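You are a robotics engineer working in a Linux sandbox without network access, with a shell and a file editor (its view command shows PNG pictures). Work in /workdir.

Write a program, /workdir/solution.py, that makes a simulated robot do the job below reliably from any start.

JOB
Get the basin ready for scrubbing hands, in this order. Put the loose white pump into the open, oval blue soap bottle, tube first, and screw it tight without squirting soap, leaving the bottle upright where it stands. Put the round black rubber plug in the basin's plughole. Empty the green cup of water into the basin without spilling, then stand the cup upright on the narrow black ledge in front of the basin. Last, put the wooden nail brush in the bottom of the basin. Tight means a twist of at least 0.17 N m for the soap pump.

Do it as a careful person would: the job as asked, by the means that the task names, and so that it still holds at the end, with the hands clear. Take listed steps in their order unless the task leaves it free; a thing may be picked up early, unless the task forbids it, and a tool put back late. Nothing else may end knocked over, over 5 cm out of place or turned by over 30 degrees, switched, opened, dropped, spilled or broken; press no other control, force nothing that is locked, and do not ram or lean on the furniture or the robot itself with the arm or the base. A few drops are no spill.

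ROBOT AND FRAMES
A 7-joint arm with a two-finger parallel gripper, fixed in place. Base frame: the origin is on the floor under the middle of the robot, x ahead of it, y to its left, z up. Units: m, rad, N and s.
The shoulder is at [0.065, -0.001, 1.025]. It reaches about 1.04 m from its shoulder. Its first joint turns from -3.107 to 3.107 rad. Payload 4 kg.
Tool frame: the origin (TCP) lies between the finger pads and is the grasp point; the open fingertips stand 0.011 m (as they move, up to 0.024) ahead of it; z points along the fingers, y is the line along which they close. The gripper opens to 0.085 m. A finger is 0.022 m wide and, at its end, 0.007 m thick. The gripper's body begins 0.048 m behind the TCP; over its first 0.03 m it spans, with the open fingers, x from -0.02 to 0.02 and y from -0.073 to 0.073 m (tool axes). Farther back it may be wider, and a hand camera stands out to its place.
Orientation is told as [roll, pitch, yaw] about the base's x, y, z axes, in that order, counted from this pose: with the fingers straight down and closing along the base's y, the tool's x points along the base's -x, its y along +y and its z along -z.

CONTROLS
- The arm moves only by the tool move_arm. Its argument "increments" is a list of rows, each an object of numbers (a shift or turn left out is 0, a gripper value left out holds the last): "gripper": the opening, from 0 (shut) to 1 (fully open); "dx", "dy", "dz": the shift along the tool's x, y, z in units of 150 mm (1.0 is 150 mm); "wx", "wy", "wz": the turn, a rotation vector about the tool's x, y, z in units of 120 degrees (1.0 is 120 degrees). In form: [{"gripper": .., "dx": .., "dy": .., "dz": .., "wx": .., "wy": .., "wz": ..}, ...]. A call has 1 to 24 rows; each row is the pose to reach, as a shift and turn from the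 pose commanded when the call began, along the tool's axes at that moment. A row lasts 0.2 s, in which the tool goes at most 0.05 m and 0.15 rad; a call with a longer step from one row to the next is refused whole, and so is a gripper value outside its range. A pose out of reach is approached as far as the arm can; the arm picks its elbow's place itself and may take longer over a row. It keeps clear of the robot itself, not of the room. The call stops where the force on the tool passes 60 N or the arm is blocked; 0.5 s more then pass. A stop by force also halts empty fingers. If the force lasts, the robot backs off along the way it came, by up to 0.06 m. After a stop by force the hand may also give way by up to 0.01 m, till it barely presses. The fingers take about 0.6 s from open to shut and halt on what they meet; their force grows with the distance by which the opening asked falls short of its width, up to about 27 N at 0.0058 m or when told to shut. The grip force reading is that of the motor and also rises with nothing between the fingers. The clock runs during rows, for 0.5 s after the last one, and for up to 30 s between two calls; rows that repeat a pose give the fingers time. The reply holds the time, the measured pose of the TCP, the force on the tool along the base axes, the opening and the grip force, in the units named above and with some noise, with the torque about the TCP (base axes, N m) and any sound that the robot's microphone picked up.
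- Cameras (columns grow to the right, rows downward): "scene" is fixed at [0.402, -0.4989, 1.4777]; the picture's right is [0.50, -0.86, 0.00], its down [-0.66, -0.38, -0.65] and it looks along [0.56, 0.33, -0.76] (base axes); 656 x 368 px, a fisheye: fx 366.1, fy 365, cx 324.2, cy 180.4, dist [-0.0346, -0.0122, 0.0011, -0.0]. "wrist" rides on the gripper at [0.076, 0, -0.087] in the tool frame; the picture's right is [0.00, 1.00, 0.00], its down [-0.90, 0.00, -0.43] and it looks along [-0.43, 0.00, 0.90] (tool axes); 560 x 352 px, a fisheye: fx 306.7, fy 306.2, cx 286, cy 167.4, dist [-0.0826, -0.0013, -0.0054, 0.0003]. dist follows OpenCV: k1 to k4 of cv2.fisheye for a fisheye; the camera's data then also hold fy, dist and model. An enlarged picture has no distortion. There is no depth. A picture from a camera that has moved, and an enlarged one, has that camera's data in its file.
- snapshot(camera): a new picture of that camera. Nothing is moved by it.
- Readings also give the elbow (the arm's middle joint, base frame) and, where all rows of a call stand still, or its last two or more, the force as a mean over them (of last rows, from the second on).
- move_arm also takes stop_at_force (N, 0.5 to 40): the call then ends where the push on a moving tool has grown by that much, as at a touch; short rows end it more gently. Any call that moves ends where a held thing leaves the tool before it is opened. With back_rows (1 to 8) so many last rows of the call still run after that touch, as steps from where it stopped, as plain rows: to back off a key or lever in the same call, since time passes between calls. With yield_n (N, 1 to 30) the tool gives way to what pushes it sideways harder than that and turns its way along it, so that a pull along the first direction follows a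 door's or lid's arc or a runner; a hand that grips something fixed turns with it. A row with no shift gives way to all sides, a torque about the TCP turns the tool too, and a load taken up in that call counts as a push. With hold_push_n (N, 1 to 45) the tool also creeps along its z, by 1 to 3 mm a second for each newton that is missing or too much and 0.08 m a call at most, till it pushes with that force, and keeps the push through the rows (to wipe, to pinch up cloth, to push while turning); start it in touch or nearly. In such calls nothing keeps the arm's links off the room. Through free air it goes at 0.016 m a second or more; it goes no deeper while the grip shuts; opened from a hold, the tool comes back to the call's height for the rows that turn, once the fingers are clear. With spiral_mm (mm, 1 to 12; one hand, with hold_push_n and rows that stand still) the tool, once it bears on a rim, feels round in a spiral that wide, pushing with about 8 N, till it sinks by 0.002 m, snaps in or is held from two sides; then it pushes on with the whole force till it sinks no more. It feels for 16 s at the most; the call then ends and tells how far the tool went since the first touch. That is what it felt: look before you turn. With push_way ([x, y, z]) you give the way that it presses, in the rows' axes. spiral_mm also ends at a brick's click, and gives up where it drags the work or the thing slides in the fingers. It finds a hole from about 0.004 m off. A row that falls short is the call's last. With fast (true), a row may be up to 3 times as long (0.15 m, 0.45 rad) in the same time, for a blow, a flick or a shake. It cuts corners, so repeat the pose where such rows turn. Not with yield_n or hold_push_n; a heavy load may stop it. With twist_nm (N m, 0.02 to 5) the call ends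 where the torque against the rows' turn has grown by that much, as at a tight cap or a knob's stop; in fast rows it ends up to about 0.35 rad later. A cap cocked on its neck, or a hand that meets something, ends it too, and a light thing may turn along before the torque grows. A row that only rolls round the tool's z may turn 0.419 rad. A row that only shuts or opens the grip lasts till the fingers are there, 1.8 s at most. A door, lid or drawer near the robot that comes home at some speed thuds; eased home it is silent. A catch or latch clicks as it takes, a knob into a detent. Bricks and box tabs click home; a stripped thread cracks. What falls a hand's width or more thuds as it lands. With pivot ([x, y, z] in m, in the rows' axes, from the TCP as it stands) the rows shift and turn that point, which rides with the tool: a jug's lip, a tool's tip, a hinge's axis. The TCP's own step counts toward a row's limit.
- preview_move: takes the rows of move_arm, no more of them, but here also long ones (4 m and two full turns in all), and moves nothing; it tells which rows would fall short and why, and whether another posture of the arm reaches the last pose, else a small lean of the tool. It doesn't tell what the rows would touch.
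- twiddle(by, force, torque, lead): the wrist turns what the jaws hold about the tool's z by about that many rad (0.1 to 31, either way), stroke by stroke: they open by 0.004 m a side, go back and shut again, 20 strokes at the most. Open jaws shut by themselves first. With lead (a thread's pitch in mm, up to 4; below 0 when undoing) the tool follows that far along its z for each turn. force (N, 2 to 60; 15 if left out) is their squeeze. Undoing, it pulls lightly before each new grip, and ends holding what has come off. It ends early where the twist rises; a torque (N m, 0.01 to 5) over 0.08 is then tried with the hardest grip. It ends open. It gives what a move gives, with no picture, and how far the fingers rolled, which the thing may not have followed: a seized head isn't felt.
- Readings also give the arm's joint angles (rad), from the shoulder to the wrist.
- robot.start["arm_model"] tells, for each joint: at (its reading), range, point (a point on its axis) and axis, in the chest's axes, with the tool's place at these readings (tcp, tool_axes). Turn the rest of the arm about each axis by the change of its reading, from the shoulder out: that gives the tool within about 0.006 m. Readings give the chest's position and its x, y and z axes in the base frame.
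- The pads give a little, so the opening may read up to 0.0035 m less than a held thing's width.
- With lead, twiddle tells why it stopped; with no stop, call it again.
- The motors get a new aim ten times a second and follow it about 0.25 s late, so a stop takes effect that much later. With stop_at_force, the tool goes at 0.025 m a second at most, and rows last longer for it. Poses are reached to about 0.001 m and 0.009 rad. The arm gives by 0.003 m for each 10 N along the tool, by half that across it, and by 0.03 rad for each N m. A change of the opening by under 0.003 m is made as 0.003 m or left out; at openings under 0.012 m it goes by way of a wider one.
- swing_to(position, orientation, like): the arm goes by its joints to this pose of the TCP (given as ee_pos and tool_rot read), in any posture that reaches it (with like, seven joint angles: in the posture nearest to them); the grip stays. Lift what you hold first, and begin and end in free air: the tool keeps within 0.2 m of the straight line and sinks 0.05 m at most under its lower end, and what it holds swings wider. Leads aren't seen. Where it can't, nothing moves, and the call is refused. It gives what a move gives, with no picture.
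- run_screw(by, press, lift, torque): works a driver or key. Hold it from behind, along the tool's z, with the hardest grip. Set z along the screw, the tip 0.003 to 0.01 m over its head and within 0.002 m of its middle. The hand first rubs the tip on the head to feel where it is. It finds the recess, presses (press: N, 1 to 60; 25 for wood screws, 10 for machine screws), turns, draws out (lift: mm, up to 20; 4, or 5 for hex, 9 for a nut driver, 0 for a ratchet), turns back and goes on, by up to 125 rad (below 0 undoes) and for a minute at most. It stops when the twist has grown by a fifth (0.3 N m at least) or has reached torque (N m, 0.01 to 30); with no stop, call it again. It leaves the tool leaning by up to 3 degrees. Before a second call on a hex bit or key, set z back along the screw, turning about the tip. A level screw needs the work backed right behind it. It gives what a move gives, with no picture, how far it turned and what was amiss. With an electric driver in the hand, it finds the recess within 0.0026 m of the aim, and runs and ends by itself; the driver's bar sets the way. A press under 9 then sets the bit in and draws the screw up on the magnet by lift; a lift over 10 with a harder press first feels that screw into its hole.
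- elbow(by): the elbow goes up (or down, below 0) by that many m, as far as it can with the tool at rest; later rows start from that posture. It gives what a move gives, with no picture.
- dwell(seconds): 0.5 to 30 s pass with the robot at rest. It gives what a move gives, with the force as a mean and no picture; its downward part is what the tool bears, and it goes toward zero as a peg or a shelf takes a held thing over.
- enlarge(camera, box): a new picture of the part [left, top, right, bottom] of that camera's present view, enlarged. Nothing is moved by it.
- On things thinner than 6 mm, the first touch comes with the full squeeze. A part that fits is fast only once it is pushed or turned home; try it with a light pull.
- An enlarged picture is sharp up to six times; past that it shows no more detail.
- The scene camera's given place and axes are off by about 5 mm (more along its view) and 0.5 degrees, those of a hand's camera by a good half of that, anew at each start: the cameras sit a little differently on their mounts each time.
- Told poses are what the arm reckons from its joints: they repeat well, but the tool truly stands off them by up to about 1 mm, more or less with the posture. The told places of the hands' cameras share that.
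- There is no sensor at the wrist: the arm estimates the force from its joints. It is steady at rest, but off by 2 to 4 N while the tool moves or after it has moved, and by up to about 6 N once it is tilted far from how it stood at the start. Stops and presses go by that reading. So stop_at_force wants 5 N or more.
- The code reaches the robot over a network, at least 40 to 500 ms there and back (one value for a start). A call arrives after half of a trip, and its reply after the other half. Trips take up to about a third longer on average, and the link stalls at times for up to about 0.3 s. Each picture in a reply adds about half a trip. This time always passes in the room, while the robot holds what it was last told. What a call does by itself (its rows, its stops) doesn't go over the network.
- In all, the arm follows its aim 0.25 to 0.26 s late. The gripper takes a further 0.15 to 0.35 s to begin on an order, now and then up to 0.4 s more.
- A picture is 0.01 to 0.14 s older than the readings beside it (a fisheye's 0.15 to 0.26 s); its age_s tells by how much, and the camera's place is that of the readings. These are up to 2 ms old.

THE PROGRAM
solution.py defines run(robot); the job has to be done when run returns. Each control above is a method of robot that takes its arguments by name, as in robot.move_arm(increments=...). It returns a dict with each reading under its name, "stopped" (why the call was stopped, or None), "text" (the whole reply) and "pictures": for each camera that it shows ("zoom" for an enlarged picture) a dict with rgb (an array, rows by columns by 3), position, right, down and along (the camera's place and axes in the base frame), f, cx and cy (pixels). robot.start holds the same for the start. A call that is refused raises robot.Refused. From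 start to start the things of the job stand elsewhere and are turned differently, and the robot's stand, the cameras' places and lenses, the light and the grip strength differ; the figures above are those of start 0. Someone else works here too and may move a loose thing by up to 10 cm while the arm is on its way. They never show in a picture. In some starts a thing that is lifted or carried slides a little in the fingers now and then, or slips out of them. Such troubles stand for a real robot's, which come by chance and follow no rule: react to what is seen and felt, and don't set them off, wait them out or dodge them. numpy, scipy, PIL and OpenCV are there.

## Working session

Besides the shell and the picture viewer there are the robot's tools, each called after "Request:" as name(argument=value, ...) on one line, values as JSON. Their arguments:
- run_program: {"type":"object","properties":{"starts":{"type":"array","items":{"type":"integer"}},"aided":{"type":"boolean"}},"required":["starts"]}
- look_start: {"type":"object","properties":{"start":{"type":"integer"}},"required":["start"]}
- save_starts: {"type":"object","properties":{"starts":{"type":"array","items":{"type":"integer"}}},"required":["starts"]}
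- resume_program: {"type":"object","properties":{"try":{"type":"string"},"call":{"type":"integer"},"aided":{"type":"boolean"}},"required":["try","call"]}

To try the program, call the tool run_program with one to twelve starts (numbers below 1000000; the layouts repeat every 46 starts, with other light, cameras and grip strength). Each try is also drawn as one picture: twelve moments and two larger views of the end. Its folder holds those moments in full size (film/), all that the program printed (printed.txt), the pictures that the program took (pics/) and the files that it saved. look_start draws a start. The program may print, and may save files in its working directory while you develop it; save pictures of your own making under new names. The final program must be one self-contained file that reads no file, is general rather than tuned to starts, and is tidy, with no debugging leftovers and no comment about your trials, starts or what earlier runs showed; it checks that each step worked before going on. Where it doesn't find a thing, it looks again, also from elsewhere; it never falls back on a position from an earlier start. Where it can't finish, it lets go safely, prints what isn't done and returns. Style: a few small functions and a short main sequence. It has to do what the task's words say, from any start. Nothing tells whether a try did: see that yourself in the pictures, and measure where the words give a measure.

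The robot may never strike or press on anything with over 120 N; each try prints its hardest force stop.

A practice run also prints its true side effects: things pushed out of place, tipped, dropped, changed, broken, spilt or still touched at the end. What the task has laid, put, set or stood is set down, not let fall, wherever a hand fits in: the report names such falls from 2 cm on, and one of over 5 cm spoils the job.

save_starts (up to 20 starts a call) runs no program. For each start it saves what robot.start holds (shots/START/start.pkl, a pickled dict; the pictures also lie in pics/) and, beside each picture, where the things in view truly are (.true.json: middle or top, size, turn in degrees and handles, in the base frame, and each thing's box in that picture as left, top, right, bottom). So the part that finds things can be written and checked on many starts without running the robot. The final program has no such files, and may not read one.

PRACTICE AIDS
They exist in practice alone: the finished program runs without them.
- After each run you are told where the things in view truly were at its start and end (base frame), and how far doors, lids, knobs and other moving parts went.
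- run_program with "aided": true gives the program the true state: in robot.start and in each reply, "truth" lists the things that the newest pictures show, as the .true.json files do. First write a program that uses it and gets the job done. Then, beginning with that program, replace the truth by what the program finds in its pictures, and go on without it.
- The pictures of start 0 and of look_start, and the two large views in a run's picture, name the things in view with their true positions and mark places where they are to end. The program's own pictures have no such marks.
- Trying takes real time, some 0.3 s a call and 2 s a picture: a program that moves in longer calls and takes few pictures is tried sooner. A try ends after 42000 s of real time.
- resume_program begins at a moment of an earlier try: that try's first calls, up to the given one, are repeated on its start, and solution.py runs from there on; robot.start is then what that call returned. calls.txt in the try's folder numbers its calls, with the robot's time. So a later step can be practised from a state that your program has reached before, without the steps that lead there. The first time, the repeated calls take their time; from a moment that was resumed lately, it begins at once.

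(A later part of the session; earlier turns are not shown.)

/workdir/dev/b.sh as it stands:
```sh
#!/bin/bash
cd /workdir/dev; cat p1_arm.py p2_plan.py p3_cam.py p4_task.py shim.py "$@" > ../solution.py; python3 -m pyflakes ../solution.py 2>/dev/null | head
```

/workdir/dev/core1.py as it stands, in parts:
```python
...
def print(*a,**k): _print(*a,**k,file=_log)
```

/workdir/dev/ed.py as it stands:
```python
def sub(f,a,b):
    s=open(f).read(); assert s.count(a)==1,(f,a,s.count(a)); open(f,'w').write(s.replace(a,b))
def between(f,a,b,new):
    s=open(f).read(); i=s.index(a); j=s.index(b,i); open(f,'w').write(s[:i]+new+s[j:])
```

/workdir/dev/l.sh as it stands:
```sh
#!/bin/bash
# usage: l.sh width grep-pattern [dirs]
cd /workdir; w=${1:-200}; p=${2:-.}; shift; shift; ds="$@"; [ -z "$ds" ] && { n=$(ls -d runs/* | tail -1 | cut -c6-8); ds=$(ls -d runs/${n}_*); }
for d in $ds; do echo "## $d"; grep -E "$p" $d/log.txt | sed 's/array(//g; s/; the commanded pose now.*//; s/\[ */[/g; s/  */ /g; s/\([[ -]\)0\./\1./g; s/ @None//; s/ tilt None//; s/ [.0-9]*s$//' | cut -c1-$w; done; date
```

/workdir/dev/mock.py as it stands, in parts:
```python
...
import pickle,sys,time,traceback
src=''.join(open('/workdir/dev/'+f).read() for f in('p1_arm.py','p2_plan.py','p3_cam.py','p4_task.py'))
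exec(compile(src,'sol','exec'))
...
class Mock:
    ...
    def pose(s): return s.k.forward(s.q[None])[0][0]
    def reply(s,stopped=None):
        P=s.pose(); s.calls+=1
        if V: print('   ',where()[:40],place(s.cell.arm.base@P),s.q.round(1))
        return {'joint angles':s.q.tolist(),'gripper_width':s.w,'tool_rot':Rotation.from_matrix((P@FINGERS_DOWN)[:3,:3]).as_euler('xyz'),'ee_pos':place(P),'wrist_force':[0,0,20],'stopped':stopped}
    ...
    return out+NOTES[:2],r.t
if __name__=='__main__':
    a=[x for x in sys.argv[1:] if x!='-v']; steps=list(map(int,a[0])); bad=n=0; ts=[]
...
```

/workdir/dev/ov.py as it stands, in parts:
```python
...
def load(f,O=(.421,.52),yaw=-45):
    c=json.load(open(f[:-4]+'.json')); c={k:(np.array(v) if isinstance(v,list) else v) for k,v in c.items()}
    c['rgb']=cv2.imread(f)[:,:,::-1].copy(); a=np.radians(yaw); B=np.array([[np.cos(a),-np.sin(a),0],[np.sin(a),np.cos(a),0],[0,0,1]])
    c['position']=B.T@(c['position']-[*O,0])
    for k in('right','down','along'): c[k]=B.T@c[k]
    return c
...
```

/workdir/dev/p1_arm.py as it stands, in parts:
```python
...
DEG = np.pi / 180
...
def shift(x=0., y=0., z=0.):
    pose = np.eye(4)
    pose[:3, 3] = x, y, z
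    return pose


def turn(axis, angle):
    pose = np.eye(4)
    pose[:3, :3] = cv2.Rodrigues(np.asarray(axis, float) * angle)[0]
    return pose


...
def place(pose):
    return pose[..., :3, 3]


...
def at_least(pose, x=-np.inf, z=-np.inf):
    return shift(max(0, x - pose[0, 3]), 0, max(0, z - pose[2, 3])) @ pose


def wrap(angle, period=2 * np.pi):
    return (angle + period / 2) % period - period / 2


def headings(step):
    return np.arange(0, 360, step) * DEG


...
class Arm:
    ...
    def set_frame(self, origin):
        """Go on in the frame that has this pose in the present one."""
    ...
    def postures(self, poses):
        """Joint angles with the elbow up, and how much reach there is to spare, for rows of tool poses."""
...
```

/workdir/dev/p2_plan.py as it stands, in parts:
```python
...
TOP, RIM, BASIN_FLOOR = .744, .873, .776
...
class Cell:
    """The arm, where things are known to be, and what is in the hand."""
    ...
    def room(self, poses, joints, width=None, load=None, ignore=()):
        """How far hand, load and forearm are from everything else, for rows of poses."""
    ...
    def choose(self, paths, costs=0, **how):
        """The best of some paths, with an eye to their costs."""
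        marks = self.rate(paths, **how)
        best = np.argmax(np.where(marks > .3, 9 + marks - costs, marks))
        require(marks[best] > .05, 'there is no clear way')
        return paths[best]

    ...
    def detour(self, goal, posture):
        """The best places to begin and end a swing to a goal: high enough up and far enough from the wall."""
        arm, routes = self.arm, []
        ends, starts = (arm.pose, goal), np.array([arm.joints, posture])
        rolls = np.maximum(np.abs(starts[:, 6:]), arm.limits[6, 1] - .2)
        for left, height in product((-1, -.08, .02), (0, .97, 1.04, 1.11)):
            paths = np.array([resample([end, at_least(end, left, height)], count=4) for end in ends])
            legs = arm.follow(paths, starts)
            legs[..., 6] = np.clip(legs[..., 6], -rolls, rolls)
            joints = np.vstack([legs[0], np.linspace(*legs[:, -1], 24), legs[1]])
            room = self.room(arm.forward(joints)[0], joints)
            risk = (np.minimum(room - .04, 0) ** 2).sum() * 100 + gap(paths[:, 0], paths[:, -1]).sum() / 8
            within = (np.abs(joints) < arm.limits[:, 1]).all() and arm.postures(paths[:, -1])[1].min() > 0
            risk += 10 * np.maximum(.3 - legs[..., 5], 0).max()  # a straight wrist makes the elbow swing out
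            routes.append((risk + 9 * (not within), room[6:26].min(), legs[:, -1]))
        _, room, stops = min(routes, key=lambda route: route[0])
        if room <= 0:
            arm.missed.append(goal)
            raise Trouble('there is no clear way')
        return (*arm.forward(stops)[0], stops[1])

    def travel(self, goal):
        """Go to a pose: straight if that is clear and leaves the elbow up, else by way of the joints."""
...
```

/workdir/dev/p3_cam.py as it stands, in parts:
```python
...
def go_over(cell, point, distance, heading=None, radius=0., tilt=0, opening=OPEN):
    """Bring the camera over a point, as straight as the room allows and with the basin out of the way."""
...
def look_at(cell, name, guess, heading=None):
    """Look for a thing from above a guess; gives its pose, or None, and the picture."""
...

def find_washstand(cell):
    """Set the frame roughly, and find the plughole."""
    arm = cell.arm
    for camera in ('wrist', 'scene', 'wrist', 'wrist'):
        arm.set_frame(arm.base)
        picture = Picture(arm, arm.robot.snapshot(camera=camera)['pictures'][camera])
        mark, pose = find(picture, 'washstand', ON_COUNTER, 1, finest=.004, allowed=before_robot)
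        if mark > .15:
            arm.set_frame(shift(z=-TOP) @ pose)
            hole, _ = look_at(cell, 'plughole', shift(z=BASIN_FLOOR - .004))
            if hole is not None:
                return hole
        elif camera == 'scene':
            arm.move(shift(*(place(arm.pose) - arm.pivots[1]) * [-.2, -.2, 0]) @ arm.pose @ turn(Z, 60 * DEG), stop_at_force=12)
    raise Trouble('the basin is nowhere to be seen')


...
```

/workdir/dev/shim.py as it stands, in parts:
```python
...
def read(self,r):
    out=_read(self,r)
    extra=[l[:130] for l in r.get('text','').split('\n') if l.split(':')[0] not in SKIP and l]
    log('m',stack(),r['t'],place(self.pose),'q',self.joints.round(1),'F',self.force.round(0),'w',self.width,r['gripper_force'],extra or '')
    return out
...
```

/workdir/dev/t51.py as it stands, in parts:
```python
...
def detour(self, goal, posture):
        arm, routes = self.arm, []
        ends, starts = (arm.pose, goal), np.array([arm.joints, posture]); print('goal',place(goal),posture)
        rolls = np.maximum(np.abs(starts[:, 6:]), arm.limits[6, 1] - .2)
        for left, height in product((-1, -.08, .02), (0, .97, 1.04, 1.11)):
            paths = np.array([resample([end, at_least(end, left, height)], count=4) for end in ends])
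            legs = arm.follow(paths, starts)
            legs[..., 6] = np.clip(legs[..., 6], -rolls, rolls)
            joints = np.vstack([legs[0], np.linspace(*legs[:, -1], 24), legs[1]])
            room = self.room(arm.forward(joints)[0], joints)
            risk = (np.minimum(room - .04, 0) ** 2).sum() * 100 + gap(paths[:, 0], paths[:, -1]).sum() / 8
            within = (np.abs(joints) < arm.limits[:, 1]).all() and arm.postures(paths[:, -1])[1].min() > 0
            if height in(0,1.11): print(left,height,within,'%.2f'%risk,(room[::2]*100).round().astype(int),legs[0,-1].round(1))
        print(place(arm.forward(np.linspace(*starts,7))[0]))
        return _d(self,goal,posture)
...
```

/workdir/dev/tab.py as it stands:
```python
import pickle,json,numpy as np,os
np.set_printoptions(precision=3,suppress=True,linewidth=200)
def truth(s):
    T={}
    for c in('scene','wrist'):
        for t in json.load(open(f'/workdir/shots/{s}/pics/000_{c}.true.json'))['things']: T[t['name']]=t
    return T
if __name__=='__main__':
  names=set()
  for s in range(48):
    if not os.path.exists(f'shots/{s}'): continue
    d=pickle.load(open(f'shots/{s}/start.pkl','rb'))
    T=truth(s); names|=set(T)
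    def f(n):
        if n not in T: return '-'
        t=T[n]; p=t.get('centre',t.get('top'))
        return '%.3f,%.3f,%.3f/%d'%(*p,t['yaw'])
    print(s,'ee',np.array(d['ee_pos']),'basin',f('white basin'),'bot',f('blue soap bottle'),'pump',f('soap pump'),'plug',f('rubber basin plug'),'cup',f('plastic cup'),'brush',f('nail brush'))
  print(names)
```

```bash
cd /workdir/dev && python3 - <<'EOF'
import pickle,numpy as np,os
from tab import truth
rows=[]
for i in sorted(map(int,os.listdir('/workdir/shots')),key=lambda i:(i%46,i)):
    s=pickle.load(open(f'/workdir/shots/{i}/start.pkl','rb')); b=truth(i).get('white basin')
    if i%46<12: print(i%46,i,b and (b['centre'][:2],b['yaw']),np.round(s['ee_pos'],2),np.round(s['joint angles'],1))
EOF
```

```text
0 0 ([0.528, 0.556], -45.0) [0.15 0.35 1.12] [ 1.3  0.1 -0.   1.5  0.   1.5  1.8]
0 46 ([0.527, 0.556], -45.0) [0.25 0.28 1.12] [ 1.   0.1 -0.   1.6  0.   1.5  2.2]
0 322 ([0.527, 0.556], -45.0) [0.38 0.02 1.2 ] [ 2.  -0.5  1.2  1.4  0.5  1.9  2.5]
1 1 ([0.421, 0.52], -45.0) [0.4  0.15 1.12] [-0.3  0.3 -1.   1.4  0.2  1.6  2.5]
1 47 ([0.421, 0.52], -45.0) [0.25 0.34 1.12] [ 1.1  0.2 -0.   1.4  0.   1.6  2.1]
1 323 ([0.421, 0.521], -45.0) [0.34 0.17 1.18] [ 0.5  0.  -0.   1.4  0.   1.7  2.6]
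2 2 ([0.556, -0.457], -135.0) [ 0.25 -0.28  1.12] [-1.   0.1  0.   1.5  0.   1.5 -2.2]
2 232 ([0.556, -0.457], -135.0) [ 0.38 -0.02  1.12] [ 1.9 -0.6  1.1  1.6  0.6  1.8  2.4]
2 324 ([0.556, -0.457], -135.0) [ 0.42 -0.14  1.16] [ 0.1  0.2  0.6  1.3 -0.1  1.7 -2.6]
3 3 ([0.527, 0.556], -45.0) [0.38 0.02 1.12] [ 1.9 -0.5  1.2  1.6  0.5  1.7  2.5]
3 325 ([0.527, 0.556], -45.0) [0.42 0.19 1.18] [ 0.2  0.3 -0.4  1.2  0.1  1.7  2.6]
4 4 ([0.492, 0.591], -45.0) [0.43 0.16 1.18] [-0.   0.3 -0.7  1.1  0.2  1.8  2.6]
4 326 ([0.492, 0.591], -45.0) [0.37 0.27 1.17] [ 0.7  0.2 -0.   1.2  0.   1.7  2.4]
5 5 ([0.492, 0.521], -45.0) [0.13 0.35 1.17] [ 1.4  0.1  0.   1.3 -0.   1.7  1.8]
5 327 ([0.492, 0.521], -45.0) [0.13 0.35 1.12] [ 1.4  0.1 -0.   1.5  0.   1.5  1.8]
6 6 ([0.457, 0.627], -45.0) [0.3  0.22 1.23] [ 0.7  0.1 -0.   1.2  0.   1.9  2.4]
6 328 ([0.457, 0.626], -45.0) [0.28 0.25 1.25] [0.8 0.1 0.  1.1 0.  1.9 2.3]
7 7 ([0.666, 0.07], -90.0) [0.36 0.11 1.18] [ 2.1 -0.3  1.4  1.4  0.3  1.8  2.4]
7 329 ([0.666, 0.07], -90.0) [0.37 0.05 1.19] [ 2.  -0.4  1.2  1.4  0.4  1.9  2.4]
8 8 ([0.421, 0.591], -45.0) [0.25 0.28 1.18] [ 0.9  0.1 -0.   1.3  0.   1.7  2.2]
8 330 ([0.421, 0.591], -45.0) [0.02 0.38 1.15] [1.7 0.2 0.  1.3 0.  1.6 1.5]
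9 9 ([0.457, 0.556], -45.0) [0.24 0.35 1.12] [ 1.1  0.2  0.   1.4 -0.   1.6  2.1]
9 331 ([0.457, 0.556], -45.0) [0.42 0.19 1.12] [ 0.2  0.2 -0.4  1.3  0.1  1.6  2.6]
10 10 ([0.457, 0.556], -45.0) [0.3  0.23 1.23] [0.8 0.1 0.  1.2 0.  1.9 2.4]
10 332 ([0.457, 0.556], -45.0) [0.21 0.31 1.12] [ 1.1  0.1 -0.   1.5  0.   1.5  2. ]
11 11 ([0.457, 0.485], -45.0) [0.25 0.28 1.16] [ 1.   0.1 -0.   1.4  0.   1.6  2.2]
11 333 ([0.457, 0.485], -45.0) [0.16 0.34 1.19] [1.3 0.1 0.  1.3 0.  1.7 1.9]
```

```bash
cd /workdir/dev && cat > t52.py <<'EOF'
exec(open('mock.py').read().split("if __name__")[0])
import os
S={i:pickle.load(open(f'/workdir/shots/{i}/start.pkl','rb')) for i in sorted(map(int,os.listdir('/workdir/shots')))}
pool=[np.array(s['joint angles']) for s in S.values()]
stands={}
for i in range(46):
    b=truth(i)['white basin']; stands.setdefault((round(b['centre'][0],2),round(b['centre'][1],2),b['yaw']),i)
part=int(sys.argv[1]); rng=np.random.default_rng(0); tot=bad=0
for key,n in list(stands.items())[part::2]:
    r=Mock(n); c=r.cell=Cell(r); arm=c.arm; b=truth(n)['white basin']; res=[]
    for q in pool:
        if key[2]==-45 and abs(q[2])<.15 and rng.random()>.1: continue
        arm.set_frame(arm.base); arm.set_frame(shift(*b['centre'][:2])@shift(*rng.normal(0,.005,2))@turn(Z,(b['yaw']+rng.normal(0,2))*DEG))
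        r.q=q.copy(); r.w=.085; arm.read(r.reply()); r.low=(1,''); NOTES.clear()
        az=wrap(np.arctan2(*place(r.pose())[1::-1])-np.arctan2(key[1],key[0]))/DEG
        if c.room(arm.pose[None],arm.joints[None])<.02 or abs(az)>60: continue
        tot+=1; p0=place(arm.pose)
        try:
            go_over(c,np.array([0,0,.772]),.21,None,.036)
            go_over(c,np.array([0,0,.772]),.21,0,.036)
            if r.low[0]<.01 or NOTES: res.append('%s %s room %.3f %s'%(p0.round(2),q.round(1),r.low[0],NOTES[:1]))
        except Trouble as e: res.append('%s %s %s'%(p0.round(2),q.round(1),e))
    bad+=len(res)
    if res: print(n,key,len(res)); print('\n'.join('    '+x for x in res[:4]),flush=True)
print(bad,'of',tot)
EOF
export OMP_NUM_THREADS=1; time (python3 t52.py 0 > m0.txt 2>&1 & python3 t52.py 1 > m1.txt 2>&1; wait); cut -c1-150 m0.txt m1.txt
```

```text
0 (0.53, 0.56, -45.0) 2
    [ 0.19 -0.43  1.21] [ 2.1 -0.2  1.5  1.3  0.2  1.8  2.5] room 0.010 []
    [ 0.3  -0.51  1.17] [-2.  -0.4 -1.3  1.4 -0.4  1.8 -2.5] there is no clear way
2 (0.56, -0.46, -135.0) 2
    [-0.18 -0.44  1.19] [ 1.9 -0.5  1.2  1.4  0.5  1.9  2.6] there is no clear way
    [-0.15 -0.45  1.12] [ 1.9 -0.6  1.1  1.6  0.6  1.8  2.4] there is no clear way
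5 (0.49, 0.52, -45.0) 2
    [ 0.15 -0.26  1.12] [ 0.4  0.3 -0.3  1.3  0.1  1.6  2.5] room 0.009 []
    [ 0.29 -0.46  1.17] [-2.  -0.4 -1.3  1.4 -0.4  1.8 -2.5] there is no clear way
7 (0.67, 0.07, -90.0) 1
    [ 0.09 -0.29  1.17] [-2.  -0.4 -1.3  1.4 -0.4  1.8 -2.5] there is no clear way
9 (0.46, 0.56, -45.0) 1
    [ 0.34 -0.46  1.17] [-2.  -0.4 -1.3  1.4 -0.4  1.8 -2.5] there is no clear way
20 (0.52, -0.42, -135.0) 1
    [-0.19 -0.41  1.2 ] [ 2.  -0.5  1.2  1.4  0.5  1.9  2.5] there is no clear way
44 (0.53, 0.63, -45.0) 7
    [ 0.22 -0.49  1.18] [ 2.1 -0.3  1.4  1.4  0.3  1.8  2.4] room 0.002 []
    [ 0.25 -0.48  1.21] [ 2.1 -0.2  1.5  1.3  0.2  1.8  2.5] there is no clear way
    [ 0.26 -0.48  1.17] [ 2.1 -0.3  1.3  1.5  0.3  1.7  2.4] room 0.001 []
    [ 0.27 -0.49  1.21] [ 2.1 -0.3  1.3  1.3  0.4  1.9  2.4] room 0.002 []
16 of 194
1 (0.42, 0.52, -45.0) 6
    [ 0.18 -0.31  1.12] [ 0.4  0.  -0.2  1.6  0.   1.5  2.6] room 0.010 []
    [ 0.2  -0.2   1.12] [ 0.4  0.2 -0.2  1.3  0.1  1.6  2.5] room 0.010 []
    [ 0.18 -0.31  1.12] [ 0.3  0.  -0.3  1.6  0.   1.5  2.6] room 0.010 []
    [ 0.2  -0.2   1.12] [ 0.4  0.3 -0.3  1.3  0.1  1.6  2.5] room 0.010 []
4 (0.49, 0.59, -45.0) 5
    [ 0.22 -0.44  1.18] [ 2.1 -0.3  1.4  1.4  0.3  1.8  2.4] room 0.009 []
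    [ 0.27 -0.41  1.21] [ 2.1 -0.2  1.5  1.3  0.2  1.8  2.5] room 0.005 []
    [ 0.26 -0.45  1.21] [ 2.1 -0.3  1.3  1.3  0.4  1.9  2.4] room 0.009 []
    [ 0.26 -0.42  1.19] [ 2.2 -0.3  1.4  1.4  0.3  1.8  2.4] room 0.006 []
6 (0.46, 0.63, -45.0) 7
    [ 0.26 -0.45  1.18] [ 2.1 -0.3  1.4  1.4  0.3  1.8  2.4] room 0.003 []
    [ 0.31 -0.43  1.21] [ 2.1 -0.2  1.5  1.3  0.2  1.8  2.5] there is no clear way
    [ 0.3  -0.43  1.17] [ 2.1 -0.3  1.3  1.5  0.3  1.7  2.4] room 0.006 []
    [ 0.32 -0.45  1.21] [ 2.1 -0.3  1.3  1.3  0.4  1.9  2.4] room 0.006 []
8 (0.42, 0.59, -45.0) 3
    [ 0.3  -0.38  1.21] [ 2.1 -0.2  1.5  1.3  0.2  1.8  2.5] room 0.007 []
    [ 0.3  -0.37  1.19] [ 2.2 -0.3  1.4  1.4  0.3  1.8  2.4] room 0.010 []
    [ 0.39 -0.46  1.17] [-2.  -0.4 -1.3  1.4 -0.4  1.8 -2.5] there is no clear way
11 (0.46, 0.48, -45.0) 7
    [ 0.26 -0.22  1.12] [-0.1  0.4 -0.7  1.1  0.3  1.6  2.6] room 0.010 []
    [ 0.14 -0.22  1.12] [ 0.4  0.2 -0.2  1.3  0.1  1.6  2.5] room 0.010 []
    [ 0.14 -0.23  1.12] [ 0.4  0.2 -0.2  1.3  0.1  1.6  2.5] room 0.010 []
    [ 0.05 -0.29  1.25] [0.8 0.1 0.  1.1 0.  1.9 2.3] room 0.010 []
33 (0.39, 0.56, -45.0) 7
    [ 0.21 -0.32  1.12] [ 0.4  0.  -0.2  1.6  0.   1.5  2.6] room 0.010 []
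    [ 0.24 -0.22  1.12] [ 0.4  0.2 -0.2  1.3  0.1  1.6  2.5] room 0.010 []
    [ 0.24 -0.31  1.12] [ 0.3  0.  -0.3  1.6  0.   1.5  2.6] room 0.010 []
    [ 0.26 -0.2   1.12] [ 0.4  0.3 -0.3  1.3  0.1  1.6  2.5] room 0.010 []
35 of 226
real	0m42.506s
user	1m16.358s
sys	0m1.062s
```

```bash
cd /workdir/dev && sed -i 's/product((-1, -.08, .02), (0, .97, 1.04, 1.11))/product((-1, -.08, .02, .14), (0, .97, 1.04, 1.11, 1.2))/' p2_plan.py && sed -i 's/r.low\[0\]<.01 /r.low[0]<.009 /' t52.py && export OMP_NUM_THREADS=1; time (python3 t52.py 0 > m0.txt 2>&1 & python3 t52.py 1 > m1.txt 2>&1; wait); cut -c1-150 m0.txt m1.txt
```

```text
0 (0.53, 0.56, -45.0) 1
    [ 0.3  -0.51  1.17] [-2.  -0.4 -1.3  1.4 -0.4  1.8 -2.5] there is no clear way
2 (0.56, -0.46, -135.0) 2
    [-0.18 -0.44  1.19] [ 1.9 -0.5  1.2  1.4  0.5  1.9  2.6] there is no clear way
    [-0.15 -0.45  1.12] [ 1.9 -0.6  1.1  1.6  0.6  1.8  2.4] there is no clear way
5 (0.49, 0.52, -45.0) 1
    [ 0.29 -0.46  1.17] [-2.  -0.4 -1.3  1.4 -0.4  1.8 -2.5] there is no clear way
7 (0.67, 0.07, -90.0) 1
    [ 0.09 -0.29  1.17] [-2.  -0.4 -1.3  1.4 -0.4  1.8 -2.5] room 0.008 []
9 (0.46, 0.56, -45.0) 1
    [ 0.34 -0.46  1.17] [-2.  -0.4 -1.3  1.4 -0.4  1.8 -2.5] there is no clear way
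20 (0.52, -0.42, -135.0) 1
    [-0.19 -0.41  1.2 ] [ 2.  -0.5  1.2  1.4  0.5  1.9  2.5] there is no clear way
44 (0.53, 0.63, -45.0) 6
    [ 0.22 -0.49  1.18] [ 2.1 -0.3  1.4  1.4  0.3  1.8  2.4] room 0.006 []
    [ 0.25 -0.48  1.21] [ 2.1 -0.2  1.5  1.3  0.2  1.8  2.5] there is no clear way
    [ 0.26 -0.48  1.17] [ 2.1 -0.3  1.3  1.5  0.3  1.7  2.4] room 0.004 []
    [ 0.27 -0.49  1.21] [ 2.1 -0.3  1.3  1.3  0.4  1.9  2.4] room 0.005 []
13 of 194
1 (0.42, 0.52, -45.0) 1
    [ 0.34 -0.4   1.17] [-2.  -0.4 -1.3  1.4 -0.4  1.8 -2.5] there is no clear way
4 (0.49, 0.59, -45.0) 1
    [ 0.35 -0.51  1.17] [-2.  -0.4 -1.3  1.4 -0.4  1.8 -2.5] there is no clear way
6 (0.46, 0.63, -45.0) 4
    [ 0.26 -0.45  1.18] [ 2.1 -0.3  1.4  1.4  0.3  1.8  2.4] room 0.007 []
    [ 0.31 -0.43  1.21] [ 2.1 -0.2  1.5  1.3  0.2  1.8  2.5] room 0.005 []
    [ 0.26 -0.45  1.19] [ 2.2 -0.3  1.4  1.4  0.3  1.8  2.4] room 0.005 []
    [ 0.39 -0.51  1.17] [-2.  -0.4 -1.3  1.4 -0.4  1.8 -2.5] there is no clear way
8 (0.42, 0.59, -45.0) 1
    [ 0.39 -0.46  1.17] [-2.  -0.4 -1.3  1.4 -0.4  1.8 -2.5] there is no clear way
11 (0.46, 0.48, -45.0) 1
    [ 0.28 -0.42  1.17] [-2.  -0.4 -1.3  1.4 -0.4  1.8 -2.5] there is no clear way
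33 (0.39, 0.56, -45.0) 1
    [ 0.41 -0.4   1.17] [-2.  -0.4 -1.3  1.4 -0.4  1.8 -2.5] there is no clear way
9 of 226
real	0m58.344s
user	1m45.206s
sys	0m0.892s
```

```bash
cd /workdir/dev && sed -i 's/product((-1, -.08, .02, .14), (0, .97, 1.04, 1.11, 1.2))/product((-1, -.08, .02), (0, .97, 1.04, 1.11))/' p2_plan.py && cat > e1.py <<'EOF'
from ed import *
f='p3_cam.py'
sub(f,'def find_washstand(cell):','''def raise_elbow(cell):
    """Bring the arm into its usual posture, with the hand about where it is but away from the wall."""
    poses = np.array([at_least(cell.arm.pose, x=-.05) @ turn(Z, roll) for roll in headings(20)])
    rolls = np.abs(cell.arm.postures(poses)[0][:, 6] - cell.arm.joints[6])
    cell.travel(cell.choose(poses[:, None], costs=rolls / 5)[0])


def find_washstand(cell):''')
sub(f,"            hole, _ = look_at(cell, 'plughole', shift(z=BASIN_FLOOR - .004))","            raise_elbow(cell)\n            hole, _ = look_at(cell, 'plughole', shift(z=BASIN_FLOOR - .004))")
sub('t52.py',"            go_over(c,np.array([0,0,.772]),.21,None,.036)","            raise_elbow(c)\n            go_over(c,np.array([0,0,.772]),.21,None,.036)")
EOF
python3 e1.py; export OMP_NUM_THREADS=1; time (python3 t52.py 0 > m0.txt 2>&1 & python3 t52.py 1 > m1.txt 2>&1; wait); cut -c1-150 m0.txt m1.txt
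```

```text
0 (0.53, 0.56, -45.0) 1
    [ 0.3  -0.51  1.17] [-2.  -0.4 -1.3  1.4 -0.4  1.8 -2.5] there is no clear way
5 (0.49, 0.52, -45.0) 1
    [ 0.29 -0.46  1.17] [-2.  -0.4 -1.3  1.4 -0.4  1.8 -2.5] there is no clear way
7 (0.67, 0.07, -90.0) 1
    [ 0.09 -0.29  1.17] [-2.  -0.4 -1.3  1.4 -0.4  1.8 -2.5] there is no clear way
9 (0.46, 0.56, -45.0) 1
    [ 0.34 -0.46  1.17] [-2.  -0.4 -1.3  1.4 -0.4  1.8 -2.5] there is no clear way
44 (0.53, 0.63, -45.0) 1
    [ 0.35 -0.55  1.17] [-2.  -0.4 -1.3  1.4 -0.4  1.8 -2.5] there is no clear way
5 of 194
1 (0.42, 0.52, -45.0) 1
    [ 0.34 -0.4   1.17] [-2.  -0.4 -1.3  1.4 -0.4  1.8 -2.5] there is no clear way
4 (0.49, 0.59, -45.0) 1
    [ 0.35 -0.51  1.17] [-2.  -0.4 -1.3  1.4 -0.4  1.8 -2.5] there is no clear way
6 (0.46, 0.63, -45.0) 1
    [ 0.39 -0.51  1.17] [-2.  -0.4 -1.3  1.4 -0.4  1.8 -2.5] there is no clear way
8 (0.42, 0.59, -45.0) 1
    [ 0.39 -0.46  1.17] [-2.  -0.4 -1.3  1.4 -0.4  1.8 -2.5] there is no clear way
11 (0.46, 0.48, -45.0) 1
    [ 0.28 -0.42  1.17] [-2.  -0.4 -1.3  1.4 -0.4  1.8 -2.5] there is no clear way
33 (0.39, 0.56, -45.0) 1
    [ 0.41 -0.4   1.17] [-2.  -0.4 -1.3  1.4 -0.4  1.8 -2.5] there is no clear way
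6 of 226
real	0m48.973s
user	1m29.472s
sys	0m0.926s
```

```bash
cd /workdir/dev && python3 - <<'EOF'
import pickle,numpy as np,os
from tab import truth
for i in sorted(map(int,os.listdir('/workdir/shots')),key=lambda i:(i%46,i)):
    s=pickle.load(open(f'/workdir/shots/{i}/start.pkl','rb')); b=truth(i).get('white basin')
    if s['joint angles'][0]<-.6 or b['yaw']!=-45: print(i%46,i,b and (b['centre'][:2],b['yaw']),np.round(s['ee_pos'],2),np.round(s['joint angles'],1),s['elbow'])
EOF
```

```text
2 2 ([0.556, -0.457], -135.0) [ 0.25 -0.28  1.12] [-1.   0.1  0.   1.5  0.   1.5 -2.2] [0.07, -0.0241, 1.445]
2 232 ([0.556, -0.457], -135.0) [ 0.38 -0.02  1.12] [ 1.9 -0.6  1.1  1.6  0.6  1.8  2.4] [0.146, -0.2271, 1.369]
2 324 ([0.556, -0.457], -135.0) [ 0.42 -0.14  1.16] [ 0.1  0.2  0.6  1.3 -0.1  1.7 -2.6] [0.1391, 0.001, 1.4382]
7 7 ([0.666, 0.07], -90.0) [0.36 0.11 1.18] [ 2.1 -0.3  1.4  1.4  0.3  1.8  2.4] [0.128, -0.0909, 1.4298]
7 329 ([0.666, 0.07], -90.0) [0.37 0.05 1.19] [ 2.  -0.4  1.2  1.4  0.4  1.9  2.4] [0.1491, -0.1519, 1.4071]
16 338 ([0.527, 0.556], -45.0) [0.46 0.02 1.12] [-0.7  0.4 -1.2  1.4  0.4  1.6  2.7] [0.1761, -0.118, 1.412]
20 20 ([0.52, -0.421], -135.0) [ 0.38 -0.01  1.19] [ 1.9 -0.5  1.2  1.4  0.5  1.9  2.6] [0.1279, -0.177, 1.4009]
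20 342 ([0.521, -0.421], -135.0) [ 0.06 -0.37  1.15] [-1.3  0.1  0.4  1.4 -0.   1.6 -1.5] [0.0709, -0.0569, 1.4419]
35 357 ([0.492, 0.521], -45.0) [ 0.38 -0.01  1.17] [-2.  -0.4 -1.3  1.4 -0.4  1.8 -2.5] [0.132, 0.171, 1.4029]
37 359 ([0.386, 0.556], -45.0) [0.43 0.06 1.12] [-0.7  0.4 -1.3  1.4  0.3  1.6  2.6] [0.1613, -0.1032, 1.4199]
```

```bash
cd /workdir/dev && sed -i 's/^go_over(c,np.array.*/raise_elbow(c)/; s/if height in(0,1.11)/if left==-1 and height==0 or left>0 and height>1.1/; s/(room\[::2\]\*100)/(room[::2]*1000)/' t51.py && python3 t51.py 357 2>&1 | head -12; grep -h "refused swing" ../runs/05[69]*/log.txt | cut -c1-260 | head -8
```

```text
[ 0.296 -0.46   1.168] [-2.025 -0.442 -1.272  1.436 -0.435  1.817 -2.473] base [ 0.021 -0.716  0.   ] 45.0 room [0.064] [[-0.007 -0.502  1.402]
 [ 0.296 -0.46   1.477]] [3.054 2.199 3.054 2.531 3.054 2.042 3.054]
goal [ 0.296 -0.46   1.168] [-0.051  0.021  0.     1.444 -0.     1.675 -2.393]
-1 0 True 3.03 [ 64  64  64  32   6 -10 -17 -20 -13   2  20  37  52  64  69  69] [-2.  -0.4 -1.3  1.4 -0.4  1.8 -2.5]
0.02 1.11 True 3.03 [ 64  64  64  32   6 -10 -17 -20 -13   2  20  37  52  64  69  69] [-2.  -0.4 -1.3  1.4 -0.4  1.8 -2.5]
[[ 0.297 -0.46   1.168]
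 [ 0.275 -0.469  1.199]
 [ 0.266 -0.482  1.217]
 [ 0.269 -0.491  1.221]
 [ 0.281 -0.491  1.212]
 [ 0.293 -0.479  1.193]
 [ 0.301 -0.457  1.169]]
!! refused swing_to it found no way there; nothing moved {'position': array([0.225, 0.358, 1.04 ]), 'orientation': array([-0.   , -1.053,  2.183]), 'like': array([ 0.41 ,  0.326,  0.007,  2.069, -1.069,  1.329, -0.754])}
!! refused swing_to it found no way there; nothing moved {'position': array([0.3 , 0.28, 1.04]), 'orientation': array([ 0.001,  0.518, -1.125]), 'like': array([ 0.474,  0.123,  0.052,  1.887, -0.566,  1.204,  1.821])}
!! refused swing_to it found no way there; nothing moved {'position': array([0.329, 0.321, 1.04 ]), 'orientation': array([ 0.005, -1.224,  1.834]), 'like': array([ 0.115,  0.429,  0.002,  2.13 , -1.251,  1.366, -0.59 ])}
!! refused swing_to it found no way there; nothing moved {'position': array([0.373, 0.296, 1.04 ]), 'orientation': array([ 0.01 ,  0.957, -0.772]), 'like': array([ 0.232,  0.588,  0.   ,  1.505, -0.772,  1.657,  2.317])}
!! refused swing_to it found no way there; nothing moved {'position': array([0.392, 0.205, 1.04 ]), 'orientation': array([ 0.01 ,  0.965, -0.784]), 'like': array([ 0.042,  0.6  ,  0.   ,  1.489, -0.673,  1.767,  2.43 ])}
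!! refused swing_to it found no way there; nothing moved {'position': array([0.462, 0.2  , 1.04 ]), 'orientation': array([-0.002,  0.96 , -1.304]), 'like': array([-0.096,  0.519,  0.002,  1.634, -0.874,  1.501,  2.243])}
!! refused swing_to it found no way there; nothing moved {'position': array([0.536, 0.449, 1.11 ]), 'orientation': array([-0.599, -0.003, -2.796]), 'like': array([ 0.493,  0.779,  0.021,  0.661, -0.608,  1.606, -0.187])}
!! refused swing_to it found no way there; nothing moved {'position': array([0.26 , 0.322, 1.04 ]), 'orientation': array([ 0.002, -1.226,  2.004]), 'like': array([ 0.179,  0.398,  0.005,  2.194, -1.173,  1.41 , -0.537])}
```

```bash
cd /workdir/dev && cat > e1.py <<'EOF'
from ed import *
f='p3_cam.py'
between(f,'def raise_elbow(cell):','def find_washstand','''def raise_elbow(cell):
    """Bring the arm into its usual posture, with the hand about where it is but away from the wall."""
    arm = cell.arm
    with suppress(arm.robot.Refused):
        arm.read(arm.robot.elbow(by=.15))
    poses = np.array([at_least(arm.pose, x=-.05) @ turn(Z, roll) for roll in headings(20)])
    cell.travel(cell.choose(poses[:, None], costs=np.abs(arm.postures(poses)[0][:, 6] - arm.joints[6]) / 5)[0])


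''')
EOF
python3 e1.py; echo 'STEPS=STEPS[:1]' > x8.py; ./b.sh x8.py
```

```text
(no output)
```

Request:
run_program(starts=[357,232,359,329,342,330], aided=true)

```text
start 357: the program ran to its end; ended at 48 s after 22 calls; force stops 0; side effects: none; picture: runs/064_start357/film.png
truly, at the start (base frame, m): blue soap bottle middle [0.324, 0.335, 0.805], turned -51.0 degrees; rubber basin plug middle [0.475, 0.246, 0.763], turned 140.0 degrees; plughole top [0.49, 0.514, 0.772], turned -45.0 degrees; plastic cup middle [0.684, -0.012, 0.794], turned 78.0 degrees; white basin middle [0.492, 0.521, 0.808], turned -45.0 degrees; basin ledge top [0.319, 0.348, 0.744], turned -45.0 degrees; nail brush middle [0.236, 0.485, 0.761], turned -156.0 degrees; basin top [0.492, 0.521, 0.78], turned -45.0 degrees
truly, at the end (base frame, m): blue soap bottle middle [0.324, 0.335, 0.805], turned -51.0 degrees; rubber basin plug middle [0.475, 0.246, 0.763], turned 140.0 degrees; plughole top [0.49, 0.514, 0.772], turned -45.0 degrees; plastic cup middle [0.684, -0.012, 0.794], turned 78.0 degrees; white basin middle [0.492, 0.521, 0.808], turned -45.0 degrees; basin ledge top [0.319, 0.348, 0.744], turned -45.0 degrees; nail brush middle [0.236, 0.485, 0.761], turned -156.0 degrees; basin top [0.492, 0.521, 0.78], turned -45.0 degrees; soap pump head middle [0.399, 0.243, 0.755], slid to -0.0 (shut 0.0, open 0.011); soap pump middle [0.37, 0.321, 0.758], turned 26.0 degrees; tap knob middle [0.568, 0.591, 1.034], turned to 0.0 degrees (shut 0.0, open 90.0)
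truly, parts that move: tap knob turns from 0 (shut) to 90 (open) degrees: 0 at the start, 0 to 0 on the way, 0 at the end; soap pump head slides from 0 (shut) to 11 (open) mm: -0 at the start, -0 to -0 on the way, -0 at the end

start 232: the program ran to its end; ended at 63 s after 27 calls; force stops 0; side effects: none; picture: runs/064_start232/film.png
truly, at the start (base frame, m): blue soap bottle middle [0.37, -0.289, 0.805], turned -141.0 degrees; rubber basin plug middle [0.296, -0.461, 0.763], turned 56.0 degrees; plughole top [0.55, -0.455, 0.772], turned -135.0 degrees; plastic cup middle [0.002, -0.36, 0.794], turned -120.0 degrees; white basin middle [0.556, -0.457, 0.808], turned -135.0 degrees; basin ledge top [0.383, -0.284, 0.744], turned -135.0 degrees; nail brush middle [0.541, -0.179, 0.761], turned 97.0 degrees; basin top [0.556, -0.457, 0.78], turned -135.0 degrees
truly, at the end (base frame, m): blue soap bottle middle [0.37, -0.289, 0.805], turned -141.0 degrees; rubber basin plug middle [0.296, -0.461, 0.763], turned 56.0 degrees; plughole top [0.55, -0.455, 0.772], turned -135.0 degrees; plastic cup middle [0.002, -0.36, 0.794], turned -120.0 degrees; white basin middle [0.556, -0.457, 0.808], turned -135.0 degrees; nail brush middle [0.541, -0.179, 0.761], turned 97.0 degrees; basin top [0.556, -0.457, 0.78], turned -135.0 degrees; soap pump head middle [0.278, -0.364, 0.755], slid to -0.0 (shut 0.0, open 0.011); soap pump middle [0.356, -0.335, 0.758], turned -64.0 degrees; tap knob middle [0.626, -0.532, 1.034], turned to 0.0 degrees (shut 0.0, open 90.0)
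truly, parts that move: soap pump head slides from 0 (shut) to 11 (open) mm: -0 at the start, -0 to -0 on the way, -0 at the end; tap knob turns from 0 (shut) to 90 (open) degrees: 0 at the start, 0 to 0 on the way, 0 at the end

start 359: the program ran to its end; ended at 63 s after 24 calls; force stops 0; side effects: none; picture: runs/064_start359/film.png
truly, at the start (base frame, m): blue soap bottle middle [0.218, 0.37, 0.805], turned -51.0 degrees; rubber basin plug middle [0.361, 0.197, 0.763], turned 99.0 degrees; plughole top [0.384, 0.55, 0.772], turned -45.0 degrees; plastic cup middle [0.569, 0.118, 0.794], turned 6.0 degrees; white basin middle [0.386, 0.556, 0.808], turned -45.0 degrees; basin ledge top [0.213, 0.383, 0.744], turned -45.0 degrees; nail brush middle [0.054, 0.525, 0.761], turned 77.0 degrees; basin top [0.386, 0.556, 0.78], turned -45.0 degrees; spare pump head middle [0.653, -0.056, 0.895], slid to -0.0 (shut 0.0, open 0.011); spare pump middle [0.658, -0.049, 0.813], turned -37.0 degrees; clear spare bottle middle [0.658, -0.049, 0.805], turned -37.0 degrees; blue refill cap middle [0.806, -0.042, 0.91], turned -53.0 degrees
truly, at the end (base frame, m): blue soap bottle middle [0.218, 0.37, 0.805], turned -51.0 degrees; rubber basin plug middle [0.361, 0.197, 0.763], turned 99.0 degrees; plughole top [0.384, 0.55, 0.772], turned -45.0 degrees; plastic cup middle [0.569, 0.118, 0.794], turned 6.0 degrees; white basin middle [0.386, 0.556, 0.808], turned -45.0 degrees; basin ledge top [0.213, 0.383, 0.744], turned -45.0 degrees; nail brush middle [0.054, 0.525, 0.761], turned 77.0 degrees; basin top [0.386, 0.556, 0.78], turned -45.0 degrees; soap pump head middle [0.293, 0.278, 0.755], slid to -0.0 (shut 0.0, open 0.011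); soap pump middle [0.264, 0.356, 0.758], turned 26.0 degrees; tap knob middle [0.461, 0.626, 1.034], turned to 0.0 degrees (shut 0.0, open 90.0)
truly, parts that move: spare pump head slides from 0 (shut) to 11 (open) mm: -0 at the start, -0 to -0 on the way, -0 at the end; tap knob turns from 0 (shut) to 90 (open) degrees: 0 at the start, 0 to 0 on the way, 0 at the end; soap pump head slides from 0 (shut) to 11 (open) mm: -0 at the start, -0 to -0 on the way, -0 at the end

start 329: the program ran to its end; ended at 56 s after 23 calls; force stops 0; side effects: none; picture: runs/064_start329/film.png
truly, at the start (base frame, m): blue soap bottle middle [0.416, 0.057, 0.805], turned -96.0 degrees; rubber basin plug middle [0.445, -0.155, 0.763], turned 58.0 degrees; plughole top [0.66, 0.067, 0.772], turned -90.0 degrees; plastic cup middle [0.287, -0.342, 0.794], turned 73.0 degrees; white basin middle [0.666, 0.07, 0.808], turned -90.0 degrees; nail brush middle [0.458, 0.297, 0.761], turned -138.0 degrees; basin top [0.666, 0.07, 0.78], turned -90.0 degrees; tap knob middle [0.769, 0.066, 1.034], turned to 0.0 degrees (shut 0.0, open 90.0); soap pump middle [0.438, 0.015, 0.758], turned -19.0 degrees
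truly, at the end (base frame, m): blue soap bottle middle [0.416, 0.057, 0.805], turned -96.0 degrees; rubber basin plug middle [0.445, -0.155, 0.763], turned 58.0 degrees; plughole top [0.66, 0.067, 0.772], turned -90.0 degrees; plastic cup middle [0.287, -0.342, 0.794], turned 73.0 degrees; white basin middle [0.666, 0.07, 0.808], turned -90.0 degrees; nail brush middle [0.458, 0.297, 0.761], turned -138.0 degrees; basin top [0.666, 0.07, 0.78], turned -90.0 degrees; soap pump head middle [0.404, -0.061, 0.755], slid to -0.0 (shut 0.0, open 0.011); soap pump middle [0.438, 0.015, 0.758], turned -19.0 degrees; tap knob middle [0.769, 0.066, 1.034], turned to 0.0 degrees (shut 0.0, open 90.0)
truly, parts that move: tap knob turns from 0 (shut) to 90 (open) degrees: 0 at the start, 0 to 0 on the way, 0 at the end; soap pump head slides from 0 (shut) to 11 (open) mm: -0 at the start, -0 to -0 on the way, -0 at the end

start 342: the program ran to its end; ended at 52 s after 23 calls; force stops 0; side effects: none; picture: runs/064_start342/film.png
truly, at the start (base frame, m): blue soap bottle middle [0.335, -0.254, 0.805], turned -141.0 degrees; rubber basin plug middle [0.179, -0.385, 0.763], turned -29.0 degrees; plughole top [0.514, -0.419, 0.772], turned -135.0 degrees; plastic cup middle [0.063, -0.395, 0.794], turned -149.0 degrees; white basin middle [0.521, -0.421, 0.808], turned -135.0 degrees; nail brush middle [0.501, -0.119, 0.761], turned -57.0 degrees; basin top [0.521, -0.421, 0.78], turned -135.0 degrees; spare pump head middle [-0.092, -0.688, 0.895], slid to -0.0 (shut 0.0, open 0.011); soap pump head middle [0.243, -0.328, 0.755], slid to -0.0 (shut 0.0, open 0.011)
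truly, at the end (base frame, m): blue soap bottle middle [0.335, -0.254, 0.805], turned -141.0 degrees; rubber basin plug middle [0.179, -0.385, 0.763], turned -29.0 degrees; plughole top [0.514, -0.419, 0.772], turned -135.0 degrees; plastic cup middle [0.063, -0.395, 0.794], turned -149.0 degrees; white basin middle [0.521, -0.421, 0.808], turned -135.0 degrees; nail brush middle [0.501, -0.119, 0.761], turned -57.0 degrees; basin top [0.521, -0.421, 0.78], turned -135.0 degrees; soap pump head middle [0.243, -0.328, 0.755], slid to -0.0 (shut 0.0, open 0.011); soap pump middle [0.32, -0.299, 0.758], turned -64.0 degrees; tap knob middle [0.591, -0.497, 1.034], turned to 0.0 degrees (shut 0.0, open 90.0)
truly, parts that move: spare pump head slides from 0 (shut) to 11 (open) mm: -0 at the start, -0 to -0 on the way, -0 at the end; soap pump head slides from 0 (shut) to 11 (open) mm: -0 at the start, -0 to -0 on the way, -0 at the end; tap knob turns from 0 (shut) to 90 (open) degrees: 0 at the start, 0 to 0 on the way, 0 at the end

start 330: the program ran to its end; ended at 28 s after 20 calls; force stops 0; side effects: none; picture: runs/064_start330/film.png
truly, at the start (base frame, m): blue soap bottle middle [0.254, 0.405, 0.805], turned -51.0 degrees; rubber basin plug middle [0.382, 0.256, 0.763], turned 143.0 degrees; plughole top [0.419, 0.585, 0.772], turned -45.0 degrees; plastic cup middle [0.436, 0.115, 0.794], turned -37.0 degrees; white basin middle [0.421, 0.591, 0.808], turned -45.0 degrees; nail brush middle [0.17, 0.499, 0.761], turned -34.0 degrees; basin top [0.421, 0.591, 0.78], turned -45.0 degrees
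truly, at the end (base frame, m): blue soap bottle middle [0.254, 0.405, 0.805], turned -51.0 degrees; rubber basin plug middle [0.382, 0.256, 0.763], turned 143.0 degrees; plughole top [0.419, 0.585, 0.772], turned -45.0 degrees; plastic cup middle [0.436, 0.115, 0.794], turned -37.0 degrees; white basin middle [0.421, 0.591, 0.808], turned -45.0 degrees; nail brush middle [0.17, 0.499, 0.761], turned -34.0 degrees; basin top [0.421, 0.591, 0.78], turned -45.0 degrees
get_bearings: there is no clear way
get_bearings: there is no clear way
get_bearings: there is no clear way
get_bearings: there is no clear way
Not done: find the basin
```

```bash
cd /workdir/dev && ./l.sh 210 'raise_el|!!|FAIL|set_frame<find' | sed 's/F \[.*w [.0-9]* [.0-9]*//'
```

```text
## runs/064_start232
m set_frame<find_washstand<g .0 [.3758 -.022 1.123 ] q [1.9 -.6 1.1 1.6 .6 1.8 2.4]  
m set_frame<find_washstand<g .0 [-.2009 -.4227 1.123 ] q [1.9 -.6 1.1 1.6 .6 1.8 2.4]  
m raise_elbow<find_washstand 4.0 [-.2009 -.4228 1.123 ] q [1.5 -.2 1.4 1.6 .2 1.6 3. ]  ['out of reach, approached as far as the arm can: row 1']
m reach<travel<raise_elbow<f 5.6 [-.0792 -.4229 1.1226] q [1.3 -.6 .9 1.8 .5 1.7 2.8]  
m swing<travel<raise_elbow<f 11.1 [-.0498 -.4228 1.1236] q [-.5 -.2 .1 1.7 . 1.5 2.6]  
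## runs/064_start329
m set_frame<find_washstand<g .0 [.3736 .0466 1.1933] q [2. -.4 1.2 1.4 .4 1.9 2.4]  
m set_frame<find_washstand<g .0 [.0216 -.2925 1.1933] q [2. -.4 1.2 1.4 .4 1.9 2.4]  
m raise_elbow<find_washstand 3.6 [.0217 -.2925 1.1935] q [1.7 -.1 1.4 1.4 .1 1.8 2.9]  ['out of reach, approached as far as the arm can: row 1']
m swing<travel<raise_elbow<f 8.6 [.022 -.2929 1.1933] q [.7 . .5 1.4 . 1.8 2.7]  
## runs/064_start330
m set_frame<find_washstand<g .0 [.018 .3756 1.1534] q [1.7 .2 . 1.3 . 1.6 1.5]  
m set_frame<find_washstand<g .0 [-.1342 -.4337 1.1534] q [1.7 .2 . 1.3 . 1.6 1.5]  
m raise_elbow<find_washstand 3.1 [-.1341 -.4336 1.1534] q [1.7 .2 . 1.3 . 1.6 1.5]  ['out of reach, approached as far as the arm can: row 1']
!! there is no clear way choose<raise_elbow<find_wa
m set_frame<find_washstand<g 7.7 [.0183 .3758 1.182 ] q [1.4 .2 -.4 1.2 .1 1.7 1.4]  
m set_frame<find_washstand<g 7.7 [-.1341 -.4334 1.182 ] q [1.4 .2 -.4 1.2 .1 1.7 1.4]  
m raise_elbow<find_washstand 10.8 [-.1341 -.4335 1.1818] q [1.4 .2 -.4 1.2 .1 1.7 1.4]  ['out of reach, approached as far as the arm can: row 1']
!! there is no clear way choose<raise_elbow<find_wa
m set_frame<find_washstand<g 14.7 [.0177 .3757 1.2104] q [1.2 .2 -.7 1.1 .2 1.8 1.3]  
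m set_frame<find_washstand<g 14.7 [-.1345 -.4338 1.2104] q [1.2 .2 -.7 1.1 .2 1.8 1.3]  
m raise_elbow<find_washstand 17.8 [-.1345 -.4338 1.21 ] q [1.2 .2 -.7 1.1 .2 1.8 1.3]  ['out of reach, approached as far as the arm can: row 1']
!! there is no clear way choose<raise_elbow<find_wa
m set_frame<find_washstand<g 21.3 [.0181 .3757 1.2385] q [1.2 .3 -.8 1. .2 1.9 1.3]  
m set_frame<find_washstand<g 21.3 [-.1342 -.4336 1.2385] q [1.2 .3 -.8 1. .2 1.9 1.3]  
m raise_elbow<find_washstand 24.4 [-.1341 -.4339 1.2383] q [1.2 .3 -.8 1. .2 1.9 1.3]  ['out of reach, approached as far as the arm can: row 1']
!! there is no clear way choose<raise_elbow<find_wa
## runs/064_start342
m set_frame<find_washstand<g .0 [.0574 -.3718 1.1479] q [-1.3 .1 .4 1.4 -. 1.6 -1.5]  
m set_frame<find_washstand<g .0 [.2901 -.3599 1.1479] q [-1.3 .1 .4 1.4 -. 1.6 -1.5]  
m raise_elbow<find_washstand 3.3 [.2902 -.36 1.1479] q [-1.3 .1 .4 1.4 -. 1.6 -1.5]  ['out of reach, approached as far as the arm can: row 1']
m swing<travel<raise_elbow<f 5.4 [.2902 -.36 1.148 ] q [-1.6 .1 . 1.4 . 1.6 -1.6]  
## runs/064_start357
m set_frame<find_washstand<g .0 [.3764 -.0138 1.1678] q [-2. -.4 -1.3 1.4 -.4 1.8 -2.5]  
m set_frame<find_washstand<g .0 [.2888 -.4581 1.1678] q [-2. -.4 -1.3 1.4 -.4 1.8 -2.5]  
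m raise_elbow<find_washstand 3.6 [.2888 -.458 1.1679] q [-1.9 -.2 -1.6 1.4 -.2 1.7 -2.8]  ['out of reach, approached as far as the arm can: row 1']
m swing<travel<raise_elbow<f 9.3 [.2894 -.4582 1.1677] q [-.4 . -.4 1.5 . 1.7 -2.4]  
## runs/064_start359
m set_frame<find_washstand<g .0 [.4331 .0556 1.1235] q [-.7 .4 -1.3 1.4 .3 1.6 2.6]  
m set_frame<find_washstand<g .0 [.3859 -.3124 1.1235] q [-.7 .4 -1.3 1.4 .3 1.6 2.6]  
m raise_elbow<find_washstand 3.8 [.3858 -.3124 1.1234] q [-.5 .2 -.8 1.4 .2 1.6 2.8]  ['out of reach, approached as far as the arm can: row 1']
m swing<travel<raise_elbow<f 6.8 [.3858 -.3127 1.1237] q [.1 .1 -. 1.4 . 1.5 2.6]  
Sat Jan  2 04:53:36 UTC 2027
```

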